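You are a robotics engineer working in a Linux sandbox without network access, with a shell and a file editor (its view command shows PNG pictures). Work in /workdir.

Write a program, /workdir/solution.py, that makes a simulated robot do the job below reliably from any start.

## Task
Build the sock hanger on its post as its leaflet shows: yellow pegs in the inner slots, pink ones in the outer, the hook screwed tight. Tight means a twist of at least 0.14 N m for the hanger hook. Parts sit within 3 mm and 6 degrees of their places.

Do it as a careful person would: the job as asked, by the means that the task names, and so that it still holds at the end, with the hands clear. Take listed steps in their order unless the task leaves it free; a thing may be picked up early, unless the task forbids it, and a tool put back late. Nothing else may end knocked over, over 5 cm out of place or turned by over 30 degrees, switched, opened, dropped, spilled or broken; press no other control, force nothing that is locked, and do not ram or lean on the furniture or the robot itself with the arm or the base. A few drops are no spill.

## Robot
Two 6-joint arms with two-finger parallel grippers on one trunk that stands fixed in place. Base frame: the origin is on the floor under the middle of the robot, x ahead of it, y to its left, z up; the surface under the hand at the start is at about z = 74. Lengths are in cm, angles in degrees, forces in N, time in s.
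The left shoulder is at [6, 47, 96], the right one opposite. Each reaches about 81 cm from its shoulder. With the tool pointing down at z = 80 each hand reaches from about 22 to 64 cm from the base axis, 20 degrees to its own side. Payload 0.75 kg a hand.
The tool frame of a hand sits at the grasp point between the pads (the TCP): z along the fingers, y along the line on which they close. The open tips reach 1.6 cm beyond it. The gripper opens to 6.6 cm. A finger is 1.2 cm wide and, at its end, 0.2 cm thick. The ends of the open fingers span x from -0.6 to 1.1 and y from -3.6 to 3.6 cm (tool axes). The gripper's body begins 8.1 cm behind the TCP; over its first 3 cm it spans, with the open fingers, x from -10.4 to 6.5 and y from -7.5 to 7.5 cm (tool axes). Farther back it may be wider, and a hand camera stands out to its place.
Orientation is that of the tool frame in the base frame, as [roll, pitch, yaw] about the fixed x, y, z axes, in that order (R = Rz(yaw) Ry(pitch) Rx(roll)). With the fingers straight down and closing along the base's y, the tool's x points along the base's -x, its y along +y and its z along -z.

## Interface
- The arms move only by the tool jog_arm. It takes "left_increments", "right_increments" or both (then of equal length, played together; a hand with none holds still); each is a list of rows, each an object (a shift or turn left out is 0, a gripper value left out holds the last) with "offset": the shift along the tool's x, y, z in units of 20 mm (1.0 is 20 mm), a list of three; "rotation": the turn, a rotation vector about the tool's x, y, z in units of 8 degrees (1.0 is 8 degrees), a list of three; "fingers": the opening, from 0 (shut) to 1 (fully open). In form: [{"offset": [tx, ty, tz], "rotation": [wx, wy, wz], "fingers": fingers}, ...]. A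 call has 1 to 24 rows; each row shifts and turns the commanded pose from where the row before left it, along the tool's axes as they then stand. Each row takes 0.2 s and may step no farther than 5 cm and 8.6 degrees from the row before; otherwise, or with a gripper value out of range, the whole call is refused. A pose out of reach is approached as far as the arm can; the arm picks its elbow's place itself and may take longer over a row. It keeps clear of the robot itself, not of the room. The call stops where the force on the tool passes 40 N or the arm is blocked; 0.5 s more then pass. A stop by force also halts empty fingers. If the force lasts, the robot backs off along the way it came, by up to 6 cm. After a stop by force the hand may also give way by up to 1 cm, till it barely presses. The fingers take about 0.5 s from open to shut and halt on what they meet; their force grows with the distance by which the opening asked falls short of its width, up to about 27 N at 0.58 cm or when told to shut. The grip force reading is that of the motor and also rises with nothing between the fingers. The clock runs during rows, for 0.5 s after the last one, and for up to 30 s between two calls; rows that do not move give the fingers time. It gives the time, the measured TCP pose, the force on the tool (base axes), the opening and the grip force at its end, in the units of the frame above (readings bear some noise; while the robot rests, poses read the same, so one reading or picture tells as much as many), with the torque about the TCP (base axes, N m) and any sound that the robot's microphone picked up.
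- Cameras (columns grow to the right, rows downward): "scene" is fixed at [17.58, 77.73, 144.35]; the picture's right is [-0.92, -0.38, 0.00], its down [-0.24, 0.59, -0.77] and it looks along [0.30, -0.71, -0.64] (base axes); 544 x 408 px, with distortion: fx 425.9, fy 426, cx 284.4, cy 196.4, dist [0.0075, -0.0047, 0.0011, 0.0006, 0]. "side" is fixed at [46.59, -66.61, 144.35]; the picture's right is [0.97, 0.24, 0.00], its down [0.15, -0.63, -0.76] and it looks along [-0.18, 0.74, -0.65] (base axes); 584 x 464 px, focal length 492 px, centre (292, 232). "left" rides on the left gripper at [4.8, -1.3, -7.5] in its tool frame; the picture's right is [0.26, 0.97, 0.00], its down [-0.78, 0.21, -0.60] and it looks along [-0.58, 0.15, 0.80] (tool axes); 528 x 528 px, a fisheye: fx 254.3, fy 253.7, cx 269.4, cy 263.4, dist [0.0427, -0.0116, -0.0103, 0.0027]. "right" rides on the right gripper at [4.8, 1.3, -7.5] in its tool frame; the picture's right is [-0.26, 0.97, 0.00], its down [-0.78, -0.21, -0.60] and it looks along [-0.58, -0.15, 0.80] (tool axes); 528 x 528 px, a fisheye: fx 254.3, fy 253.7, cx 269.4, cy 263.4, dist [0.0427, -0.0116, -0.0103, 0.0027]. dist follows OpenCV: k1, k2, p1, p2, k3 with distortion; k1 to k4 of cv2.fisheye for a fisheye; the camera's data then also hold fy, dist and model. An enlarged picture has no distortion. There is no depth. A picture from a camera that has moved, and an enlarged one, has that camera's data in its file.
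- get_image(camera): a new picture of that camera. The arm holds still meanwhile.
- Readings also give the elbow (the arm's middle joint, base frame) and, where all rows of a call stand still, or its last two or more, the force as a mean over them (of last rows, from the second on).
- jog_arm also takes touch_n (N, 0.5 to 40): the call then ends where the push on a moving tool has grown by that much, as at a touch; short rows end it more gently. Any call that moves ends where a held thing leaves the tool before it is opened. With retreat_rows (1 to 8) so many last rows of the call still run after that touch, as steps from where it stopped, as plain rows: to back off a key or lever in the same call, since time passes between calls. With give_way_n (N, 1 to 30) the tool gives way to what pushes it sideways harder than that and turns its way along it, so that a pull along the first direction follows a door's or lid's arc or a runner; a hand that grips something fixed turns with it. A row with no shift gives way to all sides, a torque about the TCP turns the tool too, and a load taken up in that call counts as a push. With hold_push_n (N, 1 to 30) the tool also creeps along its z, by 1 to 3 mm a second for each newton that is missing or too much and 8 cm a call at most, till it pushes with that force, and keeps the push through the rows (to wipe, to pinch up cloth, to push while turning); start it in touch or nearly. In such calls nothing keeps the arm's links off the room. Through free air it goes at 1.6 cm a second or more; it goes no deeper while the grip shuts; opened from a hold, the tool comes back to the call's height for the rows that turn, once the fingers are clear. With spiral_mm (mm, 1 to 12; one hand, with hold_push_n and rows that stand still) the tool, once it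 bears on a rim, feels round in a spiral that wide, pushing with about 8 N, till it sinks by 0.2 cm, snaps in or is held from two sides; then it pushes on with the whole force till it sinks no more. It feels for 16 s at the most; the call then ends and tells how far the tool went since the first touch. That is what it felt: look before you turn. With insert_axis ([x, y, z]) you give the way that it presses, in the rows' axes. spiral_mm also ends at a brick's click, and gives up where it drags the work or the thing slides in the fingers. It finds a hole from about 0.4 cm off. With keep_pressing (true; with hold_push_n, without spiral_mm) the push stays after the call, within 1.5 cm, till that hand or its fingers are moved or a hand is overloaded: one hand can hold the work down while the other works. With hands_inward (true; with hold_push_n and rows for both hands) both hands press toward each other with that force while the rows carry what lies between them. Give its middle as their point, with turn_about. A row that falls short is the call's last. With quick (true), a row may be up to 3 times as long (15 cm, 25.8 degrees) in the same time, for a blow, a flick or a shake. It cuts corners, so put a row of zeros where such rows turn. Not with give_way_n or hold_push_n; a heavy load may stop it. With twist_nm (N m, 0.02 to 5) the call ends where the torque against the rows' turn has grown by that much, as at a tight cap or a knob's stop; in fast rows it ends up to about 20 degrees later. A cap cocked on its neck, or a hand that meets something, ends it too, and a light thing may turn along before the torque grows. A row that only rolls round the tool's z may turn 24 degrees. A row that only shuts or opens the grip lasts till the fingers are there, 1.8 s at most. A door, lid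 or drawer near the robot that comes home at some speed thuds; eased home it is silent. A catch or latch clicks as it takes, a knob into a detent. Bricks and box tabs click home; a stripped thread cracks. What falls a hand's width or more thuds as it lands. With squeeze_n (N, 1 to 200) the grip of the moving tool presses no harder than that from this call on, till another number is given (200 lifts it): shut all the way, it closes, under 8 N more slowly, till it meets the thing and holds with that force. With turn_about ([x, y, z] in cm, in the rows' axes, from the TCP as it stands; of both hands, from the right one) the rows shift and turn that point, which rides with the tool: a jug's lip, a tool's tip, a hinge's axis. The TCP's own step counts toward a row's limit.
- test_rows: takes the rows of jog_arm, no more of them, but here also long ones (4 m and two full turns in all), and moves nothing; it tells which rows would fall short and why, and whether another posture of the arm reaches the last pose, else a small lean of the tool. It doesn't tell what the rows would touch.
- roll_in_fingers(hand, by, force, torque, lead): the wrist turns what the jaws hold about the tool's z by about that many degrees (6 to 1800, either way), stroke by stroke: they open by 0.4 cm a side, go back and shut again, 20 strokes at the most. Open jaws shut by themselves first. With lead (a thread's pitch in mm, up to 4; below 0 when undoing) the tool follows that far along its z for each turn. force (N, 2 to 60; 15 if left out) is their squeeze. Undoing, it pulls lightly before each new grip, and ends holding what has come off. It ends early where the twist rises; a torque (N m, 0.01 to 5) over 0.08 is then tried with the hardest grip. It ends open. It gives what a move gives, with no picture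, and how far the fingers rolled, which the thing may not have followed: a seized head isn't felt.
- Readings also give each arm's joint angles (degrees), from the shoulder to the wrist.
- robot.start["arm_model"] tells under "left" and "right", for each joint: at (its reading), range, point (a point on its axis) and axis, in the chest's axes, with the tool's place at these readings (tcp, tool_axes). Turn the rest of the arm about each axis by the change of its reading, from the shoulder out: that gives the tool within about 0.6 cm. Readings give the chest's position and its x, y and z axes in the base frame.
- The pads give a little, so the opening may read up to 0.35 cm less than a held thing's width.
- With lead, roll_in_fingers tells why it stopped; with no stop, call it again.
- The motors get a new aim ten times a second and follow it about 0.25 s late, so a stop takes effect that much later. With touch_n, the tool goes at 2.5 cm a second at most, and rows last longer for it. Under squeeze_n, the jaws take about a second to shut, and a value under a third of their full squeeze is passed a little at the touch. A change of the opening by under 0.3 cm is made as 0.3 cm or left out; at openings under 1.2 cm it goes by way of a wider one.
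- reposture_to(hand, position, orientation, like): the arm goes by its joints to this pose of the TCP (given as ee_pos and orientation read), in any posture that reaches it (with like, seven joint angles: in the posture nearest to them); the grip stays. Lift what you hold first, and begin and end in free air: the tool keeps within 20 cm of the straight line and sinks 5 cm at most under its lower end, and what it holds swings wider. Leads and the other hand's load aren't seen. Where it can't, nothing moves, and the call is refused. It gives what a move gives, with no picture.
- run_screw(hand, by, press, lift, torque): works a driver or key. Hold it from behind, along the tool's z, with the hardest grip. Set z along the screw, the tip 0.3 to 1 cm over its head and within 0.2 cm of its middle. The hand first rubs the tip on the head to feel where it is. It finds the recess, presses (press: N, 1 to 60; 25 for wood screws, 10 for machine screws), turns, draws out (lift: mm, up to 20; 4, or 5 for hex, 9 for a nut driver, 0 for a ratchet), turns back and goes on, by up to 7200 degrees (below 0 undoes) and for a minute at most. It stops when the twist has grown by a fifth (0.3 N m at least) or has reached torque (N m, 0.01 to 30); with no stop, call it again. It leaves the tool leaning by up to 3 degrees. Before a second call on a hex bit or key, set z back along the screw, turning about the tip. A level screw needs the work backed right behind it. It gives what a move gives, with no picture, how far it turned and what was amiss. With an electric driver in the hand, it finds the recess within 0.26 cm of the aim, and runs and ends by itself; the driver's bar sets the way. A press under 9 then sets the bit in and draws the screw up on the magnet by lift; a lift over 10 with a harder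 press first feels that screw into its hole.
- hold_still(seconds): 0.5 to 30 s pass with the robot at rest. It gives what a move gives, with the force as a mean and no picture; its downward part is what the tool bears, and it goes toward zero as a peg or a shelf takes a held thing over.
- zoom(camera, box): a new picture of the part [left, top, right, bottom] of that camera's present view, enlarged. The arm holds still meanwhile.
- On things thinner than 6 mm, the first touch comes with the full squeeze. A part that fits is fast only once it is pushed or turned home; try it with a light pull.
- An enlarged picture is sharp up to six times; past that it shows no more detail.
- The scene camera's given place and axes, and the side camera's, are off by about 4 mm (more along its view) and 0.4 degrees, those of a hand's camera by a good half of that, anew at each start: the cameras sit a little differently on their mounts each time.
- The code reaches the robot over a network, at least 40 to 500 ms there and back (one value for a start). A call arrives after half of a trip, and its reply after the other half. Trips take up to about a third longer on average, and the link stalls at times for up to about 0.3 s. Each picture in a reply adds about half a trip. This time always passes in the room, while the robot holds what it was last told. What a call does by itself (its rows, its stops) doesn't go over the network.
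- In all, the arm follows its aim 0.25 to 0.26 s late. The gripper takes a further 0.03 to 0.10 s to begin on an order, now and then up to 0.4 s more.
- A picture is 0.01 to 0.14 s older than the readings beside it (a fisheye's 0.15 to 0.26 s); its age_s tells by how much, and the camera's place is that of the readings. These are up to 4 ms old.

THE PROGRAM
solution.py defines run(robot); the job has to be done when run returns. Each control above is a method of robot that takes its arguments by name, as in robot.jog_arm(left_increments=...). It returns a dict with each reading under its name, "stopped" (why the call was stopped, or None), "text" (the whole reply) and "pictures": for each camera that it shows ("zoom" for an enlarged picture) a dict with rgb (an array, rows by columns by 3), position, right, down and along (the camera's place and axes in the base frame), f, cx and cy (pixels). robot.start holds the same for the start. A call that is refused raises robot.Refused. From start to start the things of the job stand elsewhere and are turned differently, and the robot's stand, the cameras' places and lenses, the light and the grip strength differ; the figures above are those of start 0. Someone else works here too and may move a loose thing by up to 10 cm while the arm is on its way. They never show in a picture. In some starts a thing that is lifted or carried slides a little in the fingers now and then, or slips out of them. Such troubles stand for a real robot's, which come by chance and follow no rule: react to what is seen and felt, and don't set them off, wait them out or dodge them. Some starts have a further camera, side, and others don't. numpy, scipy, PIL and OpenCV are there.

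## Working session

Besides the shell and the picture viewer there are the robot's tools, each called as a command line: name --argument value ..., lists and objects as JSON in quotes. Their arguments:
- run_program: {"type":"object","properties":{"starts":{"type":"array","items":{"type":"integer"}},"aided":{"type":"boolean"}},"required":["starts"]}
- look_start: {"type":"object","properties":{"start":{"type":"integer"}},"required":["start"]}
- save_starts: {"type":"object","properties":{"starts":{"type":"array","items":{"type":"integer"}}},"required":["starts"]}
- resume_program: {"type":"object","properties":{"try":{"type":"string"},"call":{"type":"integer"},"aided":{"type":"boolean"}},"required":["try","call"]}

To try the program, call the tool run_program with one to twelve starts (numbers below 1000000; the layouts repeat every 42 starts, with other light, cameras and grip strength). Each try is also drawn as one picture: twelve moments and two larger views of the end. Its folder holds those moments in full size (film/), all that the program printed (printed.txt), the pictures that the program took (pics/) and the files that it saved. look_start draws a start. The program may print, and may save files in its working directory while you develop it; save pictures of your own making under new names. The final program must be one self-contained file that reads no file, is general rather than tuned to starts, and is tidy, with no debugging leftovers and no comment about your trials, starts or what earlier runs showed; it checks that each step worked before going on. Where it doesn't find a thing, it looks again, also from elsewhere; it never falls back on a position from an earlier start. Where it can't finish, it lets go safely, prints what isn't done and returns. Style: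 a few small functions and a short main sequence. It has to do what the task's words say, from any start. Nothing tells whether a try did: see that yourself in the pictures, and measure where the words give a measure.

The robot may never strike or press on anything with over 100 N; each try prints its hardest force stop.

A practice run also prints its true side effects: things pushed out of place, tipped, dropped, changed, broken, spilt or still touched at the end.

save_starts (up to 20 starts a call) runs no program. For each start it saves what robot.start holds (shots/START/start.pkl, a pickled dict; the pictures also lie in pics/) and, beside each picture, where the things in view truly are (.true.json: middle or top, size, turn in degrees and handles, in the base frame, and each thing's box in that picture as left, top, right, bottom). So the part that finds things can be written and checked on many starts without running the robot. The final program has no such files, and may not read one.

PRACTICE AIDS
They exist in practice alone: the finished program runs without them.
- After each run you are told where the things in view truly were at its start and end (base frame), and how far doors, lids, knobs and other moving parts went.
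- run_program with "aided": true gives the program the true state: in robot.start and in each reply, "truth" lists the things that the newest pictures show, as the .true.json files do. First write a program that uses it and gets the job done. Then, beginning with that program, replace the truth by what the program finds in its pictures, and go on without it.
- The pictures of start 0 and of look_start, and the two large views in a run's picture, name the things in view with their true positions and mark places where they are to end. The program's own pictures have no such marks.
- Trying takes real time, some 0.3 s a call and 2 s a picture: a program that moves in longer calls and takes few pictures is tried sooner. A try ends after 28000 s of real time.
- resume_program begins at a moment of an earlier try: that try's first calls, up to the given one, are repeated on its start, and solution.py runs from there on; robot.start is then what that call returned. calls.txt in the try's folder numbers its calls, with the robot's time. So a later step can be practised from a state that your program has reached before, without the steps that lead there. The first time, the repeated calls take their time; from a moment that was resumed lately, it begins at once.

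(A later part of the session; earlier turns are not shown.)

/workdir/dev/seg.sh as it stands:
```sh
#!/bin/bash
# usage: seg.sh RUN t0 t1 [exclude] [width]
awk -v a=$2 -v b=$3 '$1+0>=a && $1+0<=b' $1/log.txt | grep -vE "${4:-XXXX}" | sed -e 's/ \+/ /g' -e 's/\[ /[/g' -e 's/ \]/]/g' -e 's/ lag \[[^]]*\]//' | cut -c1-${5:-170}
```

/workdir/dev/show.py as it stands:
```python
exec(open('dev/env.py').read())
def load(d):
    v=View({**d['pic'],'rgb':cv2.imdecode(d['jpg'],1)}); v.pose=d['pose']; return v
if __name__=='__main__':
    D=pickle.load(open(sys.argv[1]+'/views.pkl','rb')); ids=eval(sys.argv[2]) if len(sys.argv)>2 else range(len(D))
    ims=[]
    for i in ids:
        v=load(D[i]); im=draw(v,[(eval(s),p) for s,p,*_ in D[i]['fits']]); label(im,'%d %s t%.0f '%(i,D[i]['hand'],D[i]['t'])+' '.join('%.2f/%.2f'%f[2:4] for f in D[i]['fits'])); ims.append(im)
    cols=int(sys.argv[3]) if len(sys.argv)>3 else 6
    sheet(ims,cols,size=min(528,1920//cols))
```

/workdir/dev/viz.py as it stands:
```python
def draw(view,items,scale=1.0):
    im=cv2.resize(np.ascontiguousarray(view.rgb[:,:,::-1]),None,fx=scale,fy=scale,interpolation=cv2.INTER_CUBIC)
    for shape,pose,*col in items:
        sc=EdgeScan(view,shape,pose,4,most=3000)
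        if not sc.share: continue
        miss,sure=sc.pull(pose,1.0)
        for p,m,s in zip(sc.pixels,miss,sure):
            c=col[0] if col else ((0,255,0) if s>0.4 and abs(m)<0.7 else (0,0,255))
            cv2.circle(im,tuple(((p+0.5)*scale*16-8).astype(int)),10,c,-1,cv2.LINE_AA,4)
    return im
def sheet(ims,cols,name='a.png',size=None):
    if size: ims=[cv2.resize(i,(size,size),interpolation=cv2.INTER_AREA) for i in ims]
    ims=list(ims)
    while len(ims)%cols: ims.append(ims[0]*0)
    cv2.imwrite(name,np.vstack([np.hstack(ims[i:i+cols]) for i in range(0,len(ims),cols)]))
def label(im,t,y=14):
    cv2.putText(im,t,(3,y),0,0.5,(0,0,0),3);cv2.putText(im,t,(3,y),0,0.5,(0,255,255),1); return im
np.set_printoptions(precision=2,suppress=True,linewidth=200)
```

```bash
cd /workdir && dev/seg.sh runs/041_start99 590 680 "XXXX" 230 | head -80; cat dev/u11.py | head -40; cat dev/env.py
```

```text
 590.3 r 5 q [56. 18. 88. -14. 48. 28.] p [38.59 -5.17 96.77] err [0.05 -0.03 0.03] F [-0.1, 1.3, 2.0] [-0.1, -0.01, -0.01] w 0.69 
 592.0 r 5 q [56. 19. 86. -14. 48. 27.] p [38.93 -4.82 96.74] err [-0.05 0.01 0.01] F [-3.1, -4.9, -1.1] [0.06, 0.0, 0.09] w 0.69 
 592.0 LOOK 131 right call 332
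 592.0 locate HOOK n 15 m 0.75 s 0.88 mid [39.79 -4.2 91.42] moved [-0.08 -0.01 0.03] [0.1 0.1 0.1] 
 592.0 LOOK 132 right call 333
 592.0 locate HUB n 15 m 0.72 s 0.24 mid [40.7 -3.5 84.64] moved [-0.01 0.05 0.] [-0. 0.4 -0.] 
 592.0 FIT past [0.14] h -0.56 rot [0.3 14.2 0.] F [-3.1, -4.9, -1.1] goal [40.71 -3.5 85.54] [-0.2 -0.3 -0.]
 599.0 r 24 q [53. 33. 61. -5. 72. 18.] p [41.12 -3.28 96.42] err [0.12 0.07 0.26] F [-3.2, -3.5, -0.3] [0.1, -0.15, 0.0] w 0.68 
 599.0 LOOK 133 right call 335
 599.0 locate HOOK n 15 m 0.70 s 0.92 mid [40.81 -3.49 91.07] moved [-0.14 -0.1 0.11] [-0.7 0.7 -0.] 
 599.0 LOOK 134 right call 336
 599.0 locate HUB n 15 m 0.72 s 0.24 mid [40.71 -3.56 84.62] moved [0.01 -0.05 -0.02] [-0.3 0.9 -0.2] 
 599.0 FIT past [0.05] h -0.89 rot [0.2 -0.4 0.3] F [-3.2, -3.5, -0.3] goal [40.73 -3.55 85.52] [-0.3 -0.9 -0.2]
 599.0 STEP enter True cpu 1.3
 601.9 r 3 q [53. 33. 62. -5. 72. 18.] p [41.11 -3.3 96.4] err [0.06 0.08 -0.03] F [3.7, 7.2, -0.1] [0.04, 0.05, -0.02] w 0.68 
 601.9 LOOK 135 right call 338
 601.9 locate HOOK n 15 m 0.72 s 0.90 mid [40.82 -3.5 91.07] moved [-0.05 -0.04 -0.01] [-0.2 0.1 0.] 
 601.9 LOOK 136 right call 339
 601.9 locate HUB n 15 m 0.71 s 0.24 mid [40.72 -3.58 84.62] moved [0. -0.02 -0.01] [-0.2 0.9 -0.2] 
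 601.9 FIT past [0.05] h -0.90 rot [0.3 -0.4 0.2] F [3.7, 7.2, -0.1] goal [40.73 -3.57 85.52] [-0.3 -0.8 -0.2]
 601.9 STEP push True cpu 0.7
 604.3 r 1 q [53. 33. 61. -5. 72. 18.] p [41.1 -3.33 96.42] err [-0.01 -0.03 0.02] F [-4.2, -4.1, -1.2] [0.06, -0.12, -0.01] w 0.68 
 605.4 r 1 q [53. 33. 61. -5. 72. 18.] p [41.15 -3.33 96.42] err [0.04 -0.03 0.02] F [-3.0, -1.6, 0.7] [-0.1, 0.09, -0.04] w 2.38 
 607.8 r 8 q [53. 30. 57. -5. 79. 18.] p [40.22 -4.11 101.12] err [0.12 -0.07 -0.13] F [1.1, 1.6, -2.2] [0.12, -0.1, 0.02] w 2.38 
 607.8 LOOK 137 right call 343
 607.8 locate HUB n 15 m 0.71 s 0.29 mid [40.63 -3.61 84.62] moved [-0.09 -0.03 0.01] [0. -0.2 -0.2] 
 607.8 LOOK 138 right call 344
 607.8 STEP inspect 0.4728802864786894 cpu 0.6
 607.8 STEP insert None cpu 4.1
 610.3 r 1 q [53. 30. 57. -5. 80. 18.] p [40.23 -4.08 101.46] err [0.13 -0.04 0.2] F [0.2, -0.2, -2.3] [0.04, -0.1, -0.01] w 4.48 
 612.1 r 5 q [51. 55. 16. -0. 110. 0.] p [41.09 -3.34 98.33] err [0.26 0.01 -0.81] F [2.8, 2.8, -0.9] [-0.1, 0.06, 0.01] w 4.48 
 612.1 LOOK 139 right call 347
 619.7 r 22 q [51. 41. 43. -0. 97. -165.] p [39.78 -4.94 97.94] err [0.32 -0.02 -0.22] F [5.5, 7.2, 1.5] [-0.15, 0.02, -0.01] w 4.48 
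 621.0 r 3 q [51. 40. 45. -0. 95. -165.] p [39.55 -5.01 98.09] err [0.1 -0.09 -0.07] F [5.4, 6.7, 1.7] [-0.08, 0.09, -0.02] w 4.48 
 622.4 r 3 q [52. 40. 44. -0. 96. -164.] p [39.45 -4.88 98.12] err [-0. 0.04 -0.04] F [3.0, 4.0, 0.5] [-0.08, 0.04, -0.02] w 4.48 
 624.7 r 8 q [52. 39. 55. -0. 85. -164.] p [39.39 -4.96 93.01] err [-0.07 -0.04 0.36] F [0.6, 0.8, 1.2] [-0.1, 0.09, -0.02] w 4.48 
 625.7 r 1 q [52. 39. 55. -0. 85. -164.] p [39.43 -4.92 92.94] err [-0.03 -0. 0.29] F [0.9, 0.6, 1.9] [-0.07, 0.06, 0.03] w 2.98 
 630.5 r 31 {'twist_nm': 0.15} q [53. 41. 52. 0. 86. -50.] p [38.72 -3.48 93.08] err [0. 0. 0.] F [2.0, 2.4, 0.9] [-0.08, 0.09, 0.01] w 2.99 stopped in row 17 (right hand): the torque grew by the amount asked; the commanded pose i
 630.5 TEXT ["right joints allow a turn about the tool's z of: [220.0, -120.0]", 'stopped in row 17 (right hand): the torque grew by the amount asked; the commanded pose is now the measured one']
 631.9 r 3 {'twist_nm': 1.0} q [53. 41. 52. 0. 86. -48.] p [38.76 -3.61 92.96] err [-0.91 0.79 0.31] F [3.6, 7.9, 4.3] [-0.15, -0.03, 0.1] w 3.0 
 631.9 TEXT ['left_mean force: [-0.28, -0.35, 0.08]', 'right_mean force: [2.9, 6.85, 2.4]', "right joints allow a turn about the tool's z of: [220.0, -120.0]"]
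 633.3 r 3 {'twist_nm': 1.0} q [53. 41. 53. 0. 86. -45.] p [38.78 -3.63 92.9] err [-0.91 0.77 0.25] F [1.9, 6.8, 0.9] [-0.11, -0.02, 0.12] w 3.0 
 633.3 TEXT ['left_mean force: [0.02, 0.11, 0.04]', 'right_mean force: [2.17, 7.21, 2.48]', "right joints allow a turn about the tool's z of: [220.0, -120.0]"]
 634.6 r 3 {'twist_nm': 1.0} q [53. 41. 53. 0. 86. -42.] p [38.8 -3.65 92.92] err [-0.91 0.75 0.27] F [-1.7, 1.9, -0.5] [-0.01, 0.01, 0.1] w 3.0 
 634.6 TEXT ['left_mean force: [-0.29, -0.04, -0.16]', 'right_mean force: [-0.3, 3.01, -0.85]', "right joints allow a turn about the tool's z of: [210.0, -130.0]"]
 636.0 r 3 {'twist_nm': 1.0} q [53. 41. 52. 0. 86. -39.] p [38.83 -3.69 92.9] err [-0.89 0.71 0.25] F [-0.7, 0.5, -1.7] [0.05, -0.01, 0.15] w 3.0 
 636.0 TEXT ['left_mean force: [0.18, 0.08, -0.01]', 'right_mean force: [-1.2, 1.32, -2.55]', "right joints allow a turn about the tool's z of: [210.0, -130.0]"]
 637.3 r 3 {'twist_nm': 1.0} q [53. 41. 53. 0. 86. -36.] p [38.96 -3.71 92.92] err [-0.78 0.69 0.26] F [2.5, 5.1, 0.6] [-0.15, 0.14, 0.09] w 3.0 
 637.3 TEXT ['left_mean force: [-0.04, -0.11, -0.34]', 'right_mean force: [2.03, 5.3, 0.28]', "right joints allow a turn about the tool's z of: [210.0, -130.0]"]
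 638.7 r 3 {'twist_nm': 1.0} q [53. 41. 53. -0. 86. -33.] p [39.01 -3.76 92.93] err [-0.75 0.64 0.27] F [-1.4, 1.3, -2.9] [0.03, 0.04, 0.12] w 3.0 
 638.7 TEXT ['left_mean force: [0.05, -0.18, 0.08]', 'right_mean force: [-0.99, 1.61, -2.7]', "right joints allow a turn about the tool's z of: [210.0, -140.0]"]
 640.0 r 3 {'twist_nm': 1.0} q [53. 41. 52. 0. 86. -30.] p [39.06 -3.81 92.95] err [-0.71 0.59 0.3] F [-0.8, 1.5, -1.8] [-0.03, -0.03, 0.13] w 3.0 
 640.0 TEXT ['left_mean force: [0.0, -0.25, -0.02]', 'right_mean force: [-0.64, 0.93, -2.39]', "right joints allow a turn about the tool's z of: [200.0, -140.0]"]
 641.4 r 3 {'twist_nm': 1.0} q [52. 41. 52. 0. 86. -27.] p [39.1 -3.82 92.98] err [-0.69 0.59 0.33] F [-1.4, 1.2, -2.2] [0.14, 0.01, 0.14] w 3.0 
 641.4 TEXT ['left_mean force: [0.06, 0.35, 0.21]', 'right_mean force: [-0.77, 1.57, -2.29]', "right joints allow a turn about the tool's z of: [200.0, -140.0]"]
 643.8 r 7 {'twist_nm': 1.0} q [52. 40. 53. -0. 86. -62.] p [39.35 -4.37 92.95] err [-0.24 0.06 0.3] F [4.7, 6.5, -0.1] [-0.01, 0.04, 0.07] w 2.99 
 643.8 TEXT ['left_mean force: [0.26, -0.18, -0.27]', 'right_mean force: [4.34, 6.03, -0.17]', "right joints allow a turn about the tool's z of: [240.0, -110.0]"]
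 645.6 r 1 q [52. 40. 54. -0. 85. -62.] p [39.38 -4.33 92.9] err [-0.21 0.1 0.25] F [2.7, 3.4, 1.3] [-0.14, 0.06, 0.0] w 4.5 
 648.0 r 8 q [52. 41. 43. -0. 96. -62.] p [39.32 -4.46 98.47] err [-0.27 -0.03 0.32] F [-3.5, -3.9, -1.7] [0.1, -0.04, 0.04] w 4.49 
 648.0 STEP stroke False cpu 2.2
 648.0 LOOK 140 right call 365
 648.0 STEP stroke TROUBLE the hook isn't to be seen on the hub
 648.0 STEP screw TROUBLE the hook isn't to be seen on the hub
 648.0 STEP survey None cpu 0.0
 648.0 STEP recover None cpu 0.0
 652.7 r 1 q [52. 41. 42. -0. 96. -62.] p [39.35 -4.46 98.52] err [-0.24 -0.03 0.37] F [-2.8, -2.8, -1.4] [0.08, -0.04, 0.01] w 4.49 
 653.7 r 1 q [51. 41. 36. -0. 102. -63.] p [39.89 -5.25 101.53] err [0. -0.1 0.48] F [-4.4, -4.8, -2.6] [0.09, -0.04, -0.04] w 4.49 
 656.5 r 10 q [51. 42. 41. -0. 97. -0.] p [39.93 -4.52 98.34] err [0. -0.05 0.19] F [2.4, 1.7, 1.6] [-0.09, 0.02, -0.02] w 4.49 
 656.5 LOOK 141 right call 370
 656.5 STEP stroke TROUBLE the hook isn't to be seen on the hub
 656.5 STEP screw TROUBLE the hook isn't to be seen on the hub
 656.5 STEP survey None cpu 0.0
 656.5 STEP recover None cpu 0.0
 661.0 r 1 q [51. 42. 41. -0. 97. -0.] p [39.92 -4.51 98.25] err [-0.01 -0.04 0.1] F [1.3, 0.9, 1.4] [-0.04, 0.02, 0.01] w 4.49 
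 662.4 r 3 q [51. 42. 40. -0. 97. -0.] p [39.94 -4.48 98.25] err [0.01 -0.01 0.1] F [-4.9, -5.4, -3.5] [0.1, -0.05, 0.01] w 4.49 
 662.4 LOOK 142 right call 374
 662.4 STEP stroke TROUBLE the hook isn't to be seen on the hub
 662.4 STEP screw TROUBLE the hook isn't to be seen on the hub
 662.4 STEP survey None cpu 0.0
 662.4 STEP recover None cpu 0.0
# offline planning on surveyed states
exec(open('dev/env.py').read())
import os; os.chdir('/tmp'); exec(open('/workdir/dev/hooks.py').read()); os.chdir('/workdir')
def say(*a): print(' '.join(' '.join(map(str,a)).split()).replace('[ ','[').replace(' ]',']'),flush=True)
def offline(f):
    st=pickle.load(open(f,'rb')); s=int(f.split('start')[1].split('/')[0])
    class R: start=pickle.load(open(f'shots/{s%42}/start.pkl','rb'))
    sc,ex=restore(R,st)
    for h in sc.hands: h.joints=h.target=h.home; h.pose=h.pose_at(h.home)
    sc.parts=[p if p.seated else new_part(sc,p.shape,p.pose) for p in sc.parts]
    return sc
def first_state(run): return min(glob.glob(run+'/state_*.pkl'),key=lambda f:int(f.split('_')[-1][:-4]))
if __name__=='__main__':
  for s in eval(sys.argv[1]):
    sc=offline(first_state(sorted(r for r in glob.glob(f'runs/*_start{s}') if glob.glob(r+'/state_*.pkl') and r>='runs/020' and (r.startswith('runs/020') or 'STEP missing' in open(r+'/log.txt').read()))[-1])); print('START',s,sc.hub.pose[:3,3])
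    for shape in ([ARM]*4+[HOOK]+[PEGS['yellow']]*4+[PEGS['pink']]*4)[:int(sys.argv[2]) if sys.argv[2:] else 13]:
        try: part,chain,f=choose(sc,shape,free_places(sc,shape))
        except Trouble: continue
        part.pose,part.seated=f.goal,True
import glob,pickle,time,json,sys
for f in sorted(glob.glob('src/*.py'))+['dev/viz.py']: exec(compile(open(f).read(),f,'exec'))
def P(r,h):
    T=shift(r[h+'_ee_pos']); T[:3,:3]=Rotation.from_euler('xyz',r[h+'_orientation'],degrees=True).as_matrix(); return T
```

```bash
cd /workdir && python dev/show.py runs/041_start99 "range(134,146)" 4
```

```text
(no output)
```

View /workdir/a.png

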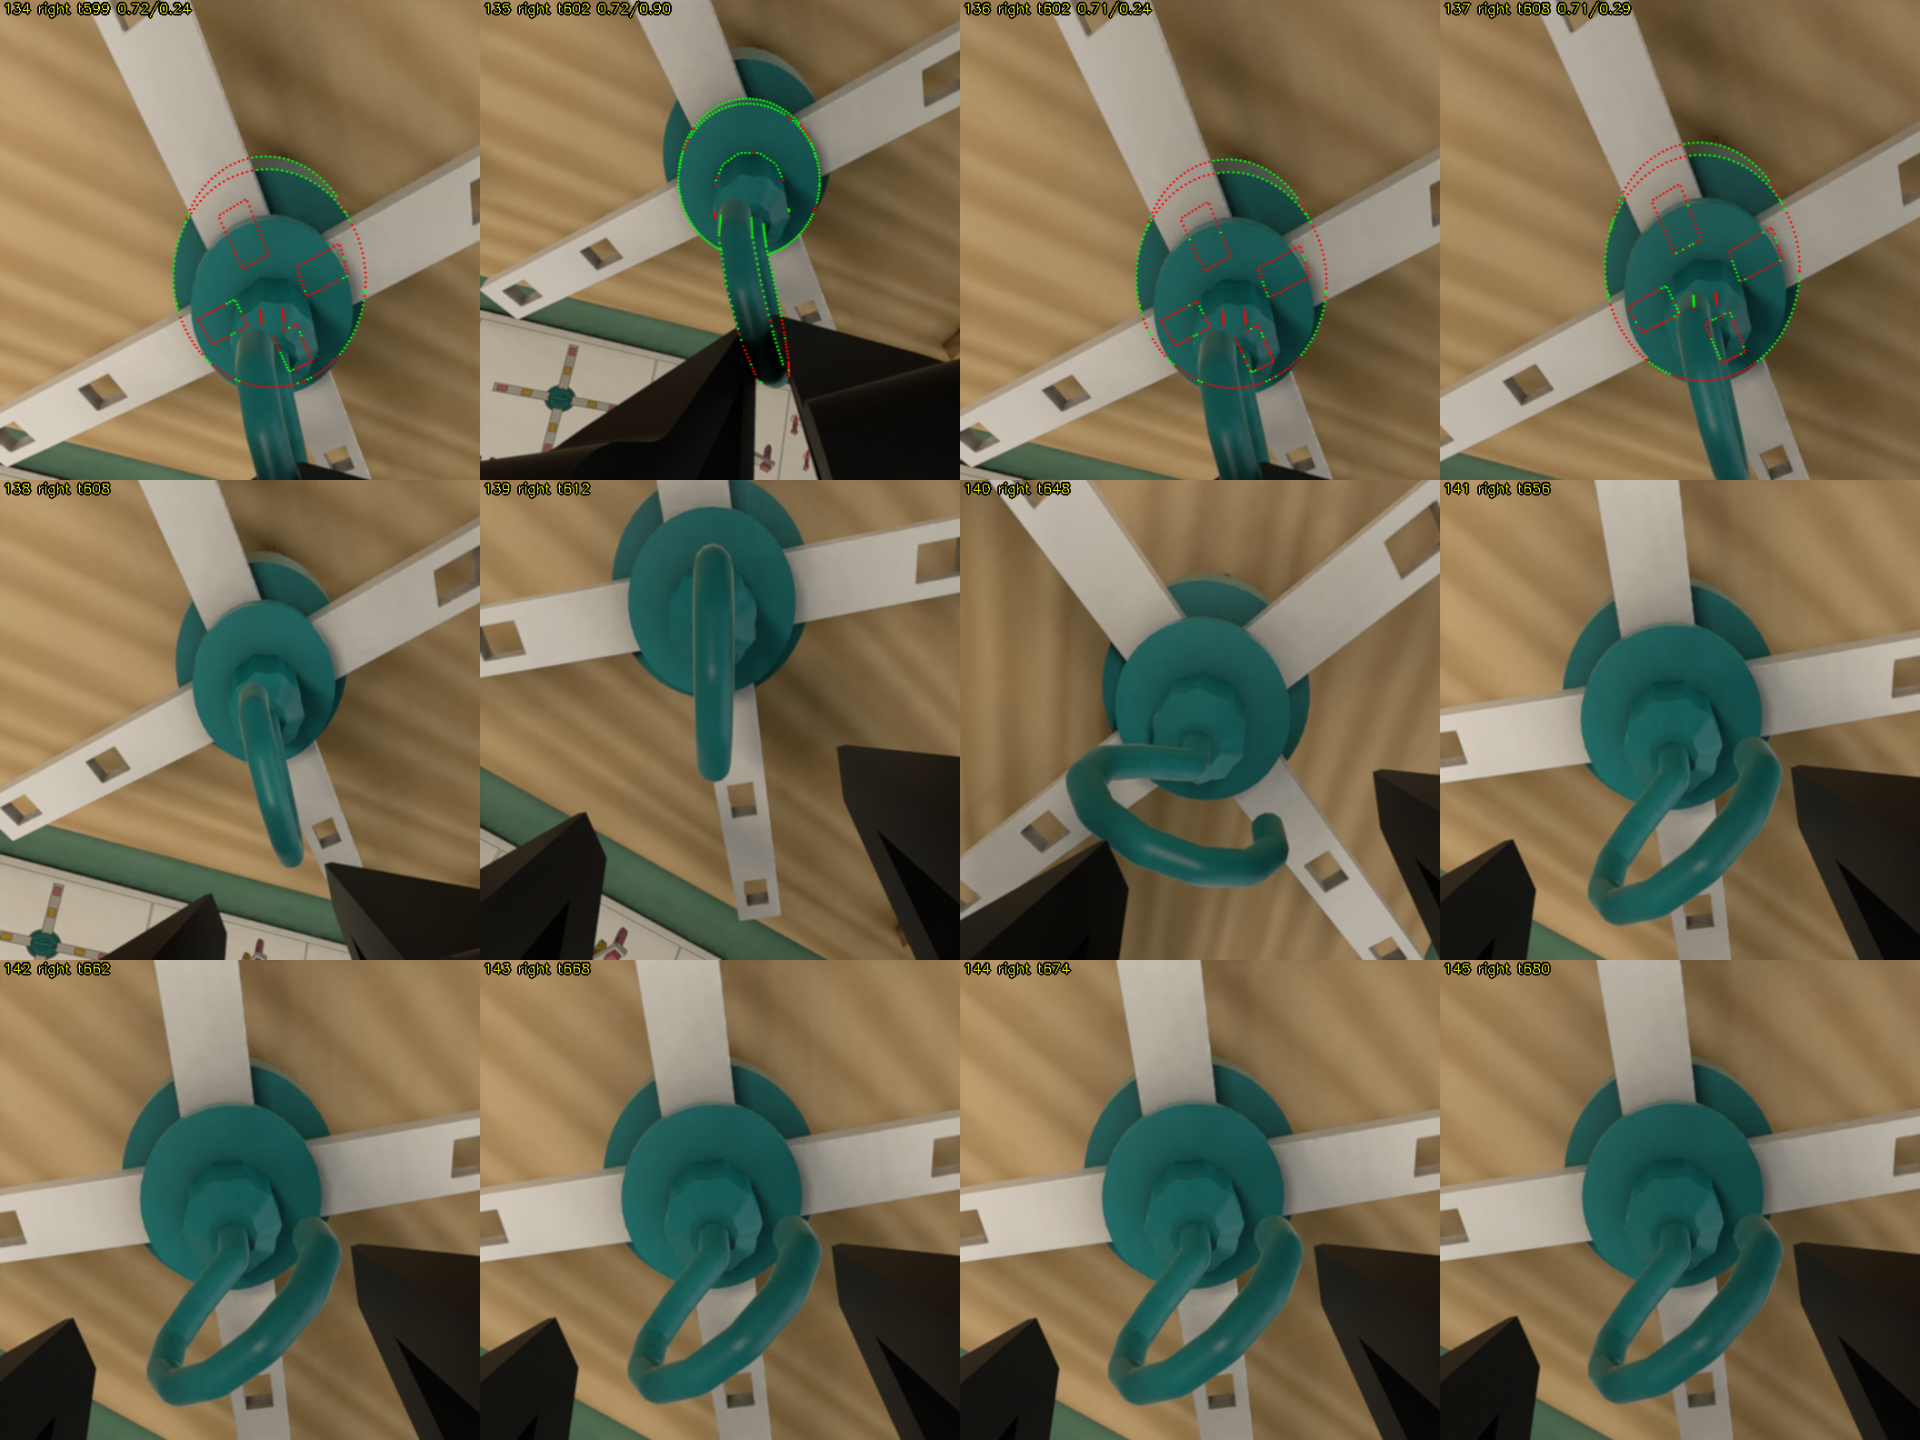

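```bash
cd /workdir && dev/seg.sh runs/041_start30 1500 1640 "TEXT" 210 | head -120
```

```text
1502.0 r 5 q [65. 38. 74. -43. 26. 54.] p [39.53 9.45 92.43] err [-0.07 0.23 0.14] F [0.1, -0.5, 2.2] [-0.05, 0.05, -0.08] w 2.09 
1503.8 r 5 q [65. 37. 75. -43. 26. 54.] p [39.26 9.16 92.26] err [0.07 0.31 -0.02] F [2.1, 7.4, -1.3] [-0.04, 0.03, -0.05] w 2.09 
1503.8 LOOK 292 right call 837
1503.8 locate PEGS['pink'] n 15 m 0.75 s 0.79 mid [40.36 10. 88.16] moved [0.09 0.02 -0.02] [-0.1 0.2 0.3] 
1503.8 LOOK 293 right call 838
1503.8 locate ARM n 15 m 0.77 s 0.67 mid [44.19 6.76 83.5] moved [-0.14 0.08 -0.39] [-0.2 -2.8 -1.3] 
1503.8 YAW True -1.3 true -3.0 hub 0.0
1503.8 FIT past [-0.19] h -0.15 rot [13.1 -0.5 -0.5] F [2.1, 7.4, -1.3] goal [40.66 10.44 84.81] [0. 0. -1.3]
1507.1 r 5 q [65. 37. 76. -45. 25. 56.] p [38.96 8.86 92.05] err [0.17 0.12 -0.23] F [2.5, 4.4, -0.9] [-0.1, -0.02, -0.08] w 2.09 
1507.1 LOOK 294 right call 840
1507.1 locate PEGS['pink'] n 15 m 0.73 s 0.79 mid [40.07 9.73 87.94] moved [0.1 0.05 -0.03] [0.3 -0.4 0.2] 
1507.1 LOOK 295 right call 841
1507.1 locate ARM n 15 m 0.79 s 0.63 mid [44.21 6.61 83.83] moved [0.02 -0.15 0.33] [2.2 -1.3 -0.6] 
1507.1 YAW True -0.6 true -2.0 hub 1.0
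1507.1 FIT past [-0.03] h -0.93 rot [13.8 -0.9 -0.7] F [2.5, 4.4, -0.9] goal [40.67 10.19 85.38] [0. 0. -0.6]
1513.5 r 20 q [62. 45. 54. -16. 46. 26.] p [40.36 10.09 91.8] err [0.01 0.15 0.05] F [-3.1, -6.7, -1.3] [0.08, -0.11, 0.02] w 2.09 
1513.5 LOOK 296 right call 843
1513.5 locate PEGS['pink'] n 15 m 0.72 s 0.74 mid [40.68 10.28 87.53] moved [0.04 0. 0.01] [-0.6 0.5 0.1] 
1513.5 LOOK 297 right call 844
1513.5 locate ARM n 15 m 0.76 s 0.60 mid [44.15 6.57 83.87] moved [-0.06 -0.04 0.05] [1.4 -0.4 -2.1] 
1513.5 YAW True -2.1 true -3.0 hub 0.0
1513.5 FIT past [0.15] h -1.39 rot [-0.6 -0.4 1.8] F [-3.1, -6.7, -1.3] goal [40.73 10.26 85.44] [0. 0. -2.1]
1513.5 STEP enter True cpu 2.1
1516.9 r 5 q [63. 46. 55. -19. 44. 29.] p [40.62 10.18 90.89] err [0.15 0.11 0.06] F [-0.6, 0.9, 1.5] [-0.08, 0.07, -0.04] w 2.09 
1516.9 LOOK 298 right call 846
1516.9 locate PEGS['pink'] n 15 m 0.71 s 0.63 mid [40.97 10.35 86.66] moved [0.06 -0.01 0.03] [-0.1 -0.1 -0.1] 
1516.9 LOOK 299 right call 847
1516.9 locate ARM n 15 m 0.76 s 0.62 mid [44.29 6.68 83.93] moved [0.14 0.1 0.05] [1.2 -0.4 -3.5] 
1516.9 YAW True -3.5 true -4.0 hub -1.0
1516.9 FIT past [0.09] h -2.34 rot [0.4 -0.6 1.6] F [-0.6, 0.9, 1.5] goal [40.96 10.45 85.48] [0. 0. -3.5]
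1516.9 STEP push True cpu 0.7
1516.9 LOOK 300 right call 848
1516.9 locate ARM n 15 m 0.74 s 0.61 mid [44.31 6.68 83.9] moved [0.02 0.01 -0.03] [1.2 -0.2 -3.4] 
1516.9 YAW True -3.4 true -4.0 hub -1.0
1516.9 LOOK 301 right call 849
1516.9 locate ARM n 15 m 0.74 s 0.59 mid [44.3 6.68 83.93] moved [-0.02 -0. 0.03] [1.1 -0.2 -3.4] 
1516.9 YAW True -3.5 true -4.0 hub -1.0
1521.9 r 6 q [62. 43. 62. -15. 39. 23.] p [39.72 9.4 90.51] err [0.07 0.17 -0.32] F [2.6, 8.6, -1.3] [-0.06, 0.0, -0.04] w 2.09 
1521.9 LOOK 302 right call 851
1521.9 locate ARM n 15 m 0.74 s 0.61 mid [43.84 6.26 83.89] moved [-0.46 -0.42 -0.04] [0.5 -0.8 0.7] 
1521.9 YAW True 0.7 true 1.0 hub 2.0
1524.4 r 4 q [62. 42. 64. -13. 38. 20.] p [39.5 9.16 90.55] err [0.11 0.22 -0.28] F [2.2, 4.1, -1.7] [0.06, -0.08, 0.03] w 2.09 
1524.4 LOOK 303 right call 853
1524.4 locate ARM n 15 m 0.75 s 0.65 mid [43.65 6.03 84.04] moved [-0.19 -0.23 0.15] [-0.5 -0.9 1.5] 
1524.4 YAW True 1.5 true 3.0 hub 2.0
1526.6 r 3 q [61. 41. 65. -12. 38. 18.] p [39.39 8.99 90.48] err [0.13 0.22 -0.35] F [3.7, 8.3, -0.6] [-0.05, 0.0, 0.0] w 2.09 
1526.6 LOOK 304 right call 855
1526.6 locate ARM n 15 m 0.74 s 0.64 mid [43.61 6.03 83.91] moved [-0.04 0. -0.12] [-0.1 -1. 2.8] 
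1526.6 YAW True 2.8 true 4.0 hub 2.0
1526.6 LOOK 305 right call 856
1526.6 locate ARM n 15 m 0.74 s 0.67 mid [43.57 5.94 84.02] moved [-0.04 -0.09 0.11] [-0.7 -1.2 2.3] 
1526.6 YAW True 2.3 true 4.0 hub 2.0
1530.2 r 4 q [62. 43. 62. -15. 40. 22.] p [39.65 9.42 90.83] err [0.04 0.24 -0.] F [-1.7, -6.3, -0.3] [0.14, -0.02, 0.0] w 2.09 
1530.2 LOOK 306 right call 858
1530.2 locate ARM n 15 m 0.74 s 0.60 mid [43.76 6.11 83.96] moved [0.18 0.17 -0.07] [-0. -0.4 1.5] 
1530.2 YAW True 1.5 true 2.0 hub 0.0
1532.7 r 4 q [62. 43. 60. -16. 41. 25.] p [39.9 9.67 90.96] err [0.05 0.22 0.13] F [-2.4, -6.0, -0.6] [0.06, -0.01, -0.01] w 2.09 
1532.7 LOOK 307 right call 860
1532.7 locate ARM n 15 m 0.76 s 0.60 mid [43.88 6.27 83.99] moved [0.13 0.15 0.03] [-0.1 -0.7 -0.3] 
1532.7 YAW True -0.3 true 1.0 hub -1.0
1532.7 STEP straighten None cpu 3.8
1534.7 r 1 q [62. 44. 60. -17. 41. 25.] p [39.92 9.77 91.1] err [0.02 0.1 0.14] F [-2.7, -6.1, -0.6] [0.09, -0.05, 0.04] w 2.09 
1535.9 r 1 q [62. 44. 59. -16. 42. 25.] p [39.91 9.8 91.21] err [0.01 0.13 0.24] F [-2.6, -5.6, -0.1] [0.09, -0.05, 0.0] w 3.78 
1538.3 r 8 q [64. 35. 67. -18. 43. 26.] p [37.7 7.85 94.92] err [-0.01 0.21 -0.23] F [3.8, 5.4, -0.1] [0.09, 0.0, 0.02] w 3.78 
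1538.3 LOOK 308 right call 864
1538.3 locate ARM n 15 m 0.78 s 0.56 mid [44.09 6.45 83.86] moved [0.21 0.18 -0.13] [1.1 -1.3 -0.5] 
1538.3 YAW True -0.5 true 0.0 hub -2.0
1538.3 LOOK 309 right call 865
1538.3 STEP inspect 0.1164243880382454 cpu 1.5
1538.3 STEP insert None cpu 10.2
1538.3 STEP truth [('pink peg', [40.8, 10.5, 83.2], 0)]
1538.3 CHECKPOINT 865 pink peg
1538.3 STEP choose PEGS['pink'] [57.1 -26. 79.] | r tip[0. -0. 0.5] z[0. -0.3 -1.] x[0. 1. -0.3] w2.2 > l tip[0. 0.4 -2.6] z[0. 0.9 -0.5] x[0. 0.5 0.9] w1.5 | cost 4.0 seat [58.9 9.8 83.1] entry [-0. -1. -0.] c
1543.3 r 1 q [64. 35. 67. -18. 43. 26.] p [37.64 7.78 94.99] err [-0.07 0.14 -0.16] F [2.4, 5.3, -1.1] [0.08, -0.02, 0.03] w 3.78 
1546.7 r 13 q [25. 32. 79. -7. 56. 28.] p [55.65 -25.94 88.04] err [-0.05 0.09 -0.18] F [5.4, 2.7, -1.3] [0.01, -0.11, -0.01] w 3.78 
1546.7 LOOK 310 right call 868
1546.7 locate PEGS['pink'] n 27 m 0.60 s 1.00 mid [56.57 -25.77 78.78] moved [-0.49 0.25 -0.21] [0.4 -0.5 -0.4] 
1549.7 r 6 q [25. 36. 80. -8. 50. 30.] p [55.94 -25.61 84.44] err [-0.13 0.2 -0.19] F [0.7, 0.8, 1.4] [-0.05, 0.05, -0.02] w 3.78 
1551.1 r 3 q [25. 36. 80. -7. 50. 29.] p [55.91 -25.68 84.39] err [-0.17 0.13 -0.24] F [-4.8, -1.2, 0.6] [0.02, -0.11, 0.01] w 3.78 
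1552.5 r 3 q [25. 36. 80. -8. 51. 29.] p [56.08 -25.8 84.61] err [0.01 0.01 -0.02] F [-3.3, -2.6, -0.2] [0.09, -0.07, -0.01] w 3.78 
1552.5 LOOK 311 right call 872
1552.5 locate PEGS['pink'] n 15 m 0.69 s 1.00 mid [56.59 -25.78 78.71] moved [0.02 -0.01 -0.07] [-0.1 -0.1 -0.4] 
1554.8 r 4 q [25. 38. 79. -9. 49. 30.] p [56.61 -25.73 82.98] err [0.13 0.07 -0.14] F [-4.1, -2.5, -0.2] [-0.09, -0.01, 0.01] w 3.78 
1556.2 r 3 q [25. 38. 79. -9. 49. 30.] p [56.63 -25.75 83.25] err [0.15 0.05 0.14] F [-2.2, -2.7, -0.7] [-0.01, -0.11, 0.01] w 3.78 
1557.6 r 3 q [25. 38. 79. -8. 49. 30.] p [56.46 -25.62 83.] err [-0.02 0.19 -0.11] F [2.8, 0.9, -0.5] [0.0, -0.08, 0.06] w 3.78 
1559.0 r 3 q [25. 38. 79. -8. 49. 30.] p [56.46 -25.82 83.05] err [-0.03 -0.02 -0.07] F [2.2, 1.6, -1.8] [0.04, -0.04, -0.01] w 3.78 
1560.3 r 1 q [25. 38. 79. -9. 49. 31.] p [56.47 -25.82 83.08] err [-0.02 -0.02 -0.04] F [3.3, 1.4, 1.0] [-0.06, 0.09, 0.02] w 2.09 
1563.0 r 10 q [25. 32. 75. -7. 59. 28.] p [56.46 -25.99 90.62] err [-0.02 -0.19 -0.] F [0.5, 0.7, -3.4] [0.0, -0.08, 0.0] w 2.09 
1563.0 LOOK 312 right call 879
1563.0 locate PEGS['pink'] n 15 m 0.70 s 0.80 mid [56.59 -25.98 86.3] moved [0.01 -0.03 0.1] [0.1 1. -0.2] 
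1563.0 STEP pick_up None cpu 1.2
1563.0 STEP choose PEGS['pink'] [56.6 -26. 86.3] | r tip[0. 0. 0.4] z[0. -0.3 -1.] x[-0. 1. -0.3] w2.2 > l tip[0. 0.4 -2.6] z[0. 0.9 -0.5] x[0. 0.5 0.9] w1.5 | cost 4.2 seat [58.9 9.8 83.1] entry [-0. -1. -0.] 
1566.9 r 7 q [25. 28. 53. -5. 76. 22.] p [58.16 -24.39 105.32] err [-0.35 -0.08 -0.14] F [1.6, 1.2, -2.4] [-0.01, -0.11, -0.01] w 2.09 
1571.0 r 17 q [45. 23. 86. 41. 47. -63.] p [38.52 -1.5 96.34] err [-0.29 0.15 0.02] F [4.5, 5.4, 0.0] [-0.09, 0.03, 0.06] w 2.09 
1571.0 LOOK 313 right call 882
1571.0 locate PEGS['pink'] n 27 m 0.73 s 0.83 mid [39.27 5.44 93.5] moved [0.82 4.92 0.98] [47.5 -4.6 -3.6] 
1573.4 l 1 q [-19. -18. 100. -1. 95. 1.] p [31.58 37.81 110.86] err [0.03 0.1 0.28] F [0.4, 0.3, 0.2] [0.0, -0.01, 0.04] w 3.08 
1574.8 l 2 q [-6. -22. 105. -2. 93. 14.] p [31.06 43.85 109.65] err [0.16 0.27 0.16] F [2.9, 0.3, 1.4] [0.02, 0.1, 0.03] w 3.08 
1578.5 l 16 q [-53. 52. 22. 8. 121. -128.] p [38.94 8.03 98.92] err [0. 0. 0.] F [0.9, -2.2, 1.9] [0.04, 0.11, -0.01] w 3.08 it is out of reach
1578.5 STEP hand_over TROUBLE the left hand was stopped: it is out of reach
1578.5 LOOK 314 right call 887
1578.5 locate PEGS['pink'] n 15 m 0.71 s 0.83 mid [39.28 5.41 93.64] moved [0.17 0.1 0.03] [0.4 0.2 -0.1] 
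1578.5 STEP recover None cpu 0.2
1578.5 STEP choose PEGS['pink'] [39.1 5.3 93.6] | r tip[0.2 0.3 3.9] z[0. 0.5 -0.8] x[-0. 0.8 0.5] w2.2 > l tip[0. -0.4 0.4] z[0. -0.9 -0.4] x[0. -0.4 0.9] w2.2 | cost 4.2 seat [58.9 9.8 83.1] entry [0. 1. 0.] 
1584.9 l 15 q [-19. -18. 101. -1. 95. 1.] p [31.58 37.97 110.33] err [0.03 0.26 -0.25] F [3.2, -1.8, 1.8] [0.05, 0.12, -0.01] w 3.08 
1591.5 r 25 q [50. 14. 96. 27. 29. 137.] p [37.82 -1.86 99.58] err [-0.09 0.12 0.06] F [3.3, 3.8, -0.4] [-0.08, 0.05, 0.05] w 2.09 
1591.5 LOOK 315 right call 891
1591.5 locate PEGS['pink'] n 27 m 0.62 s 0.83 mid [38.81 0.9 91.39] moved [0.12 0.42 -1.18] [0.4 -0. -0.2] 
1594.0 l 1 q [-19. -18. 101. -1. 94. 1.] p [31.57 37.96 110.27] err [0.02 0.25 -0.31] F [1.6, -0.9, 1.7] [0.04, 0.14, 0.0] w 3.78 
1598.5 l 18 q [-34. 26. 85. -59. 62. -80.] p [40.17 5.14 97.62] err [0.24 0.03 0.02] F [-2.9, 2.1, 0.2] [0.04, 0.07, -0.13] w 3.78 
1598.5 LOOK 316 left call 894
1598.5 locate PEGS['pink'] n 27 m 0.43 s 1.00 mid [38.81 2.18 92.31] moved [-0.08 1.44 0.9] [-19.8 9.9 -3.2] REJECTED
1598.5 STEP hand_over TROUBLE the pink peg isn't where it was
1598.5 LOOK 317 right call 896
1598.5 locate PEGS['pink'] n 27 m 0.65 s 0.80 mid [38.88 1.03 90.6] moved [0.03 0.31 -0.88] [-0. 0.1 -0.1] 
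1598.5 STEP recover None cpu 0.7
1598.5 STEP choose PEGS['pink'] [39. 0.9 90.6] | r tip[0.2 0.3 6.] z[0. 0.5 -0.8] x[-0. 0.8 0.5] w2.2 > l tip[0. -0.4 0.3] z[0. -0.8 -0.6] x[0. 0.6 -0.8] w2.2 | cost 4.1 seat [58.9 9.8 83.1] entry [-0. -1. -0.]
1607.3 l 18 q [-19. -18. 100. -0. 95. 1.] p [31.76 38.09 110.7] err [0.21 0.38 0.12] F [2.4, -1.1, 1.5] [-0.09, -0.08, 0.0] w 3.78 
1610.8 r 13 q [31. 24. 100. 84. 66. 28.] p [38.34 -6.77 98.63] err [-0.05 0.08 -0.16] F [0.8, -0.2, 1.0] [-0.08, -0.07, -0.06] w 2.09 
1610.8 LOOK 318 right call 899
```

```bash
cd /workdir && python dev/show.py runs/041_start30 "range(311,327)" 4
```

```text
(no output)
```

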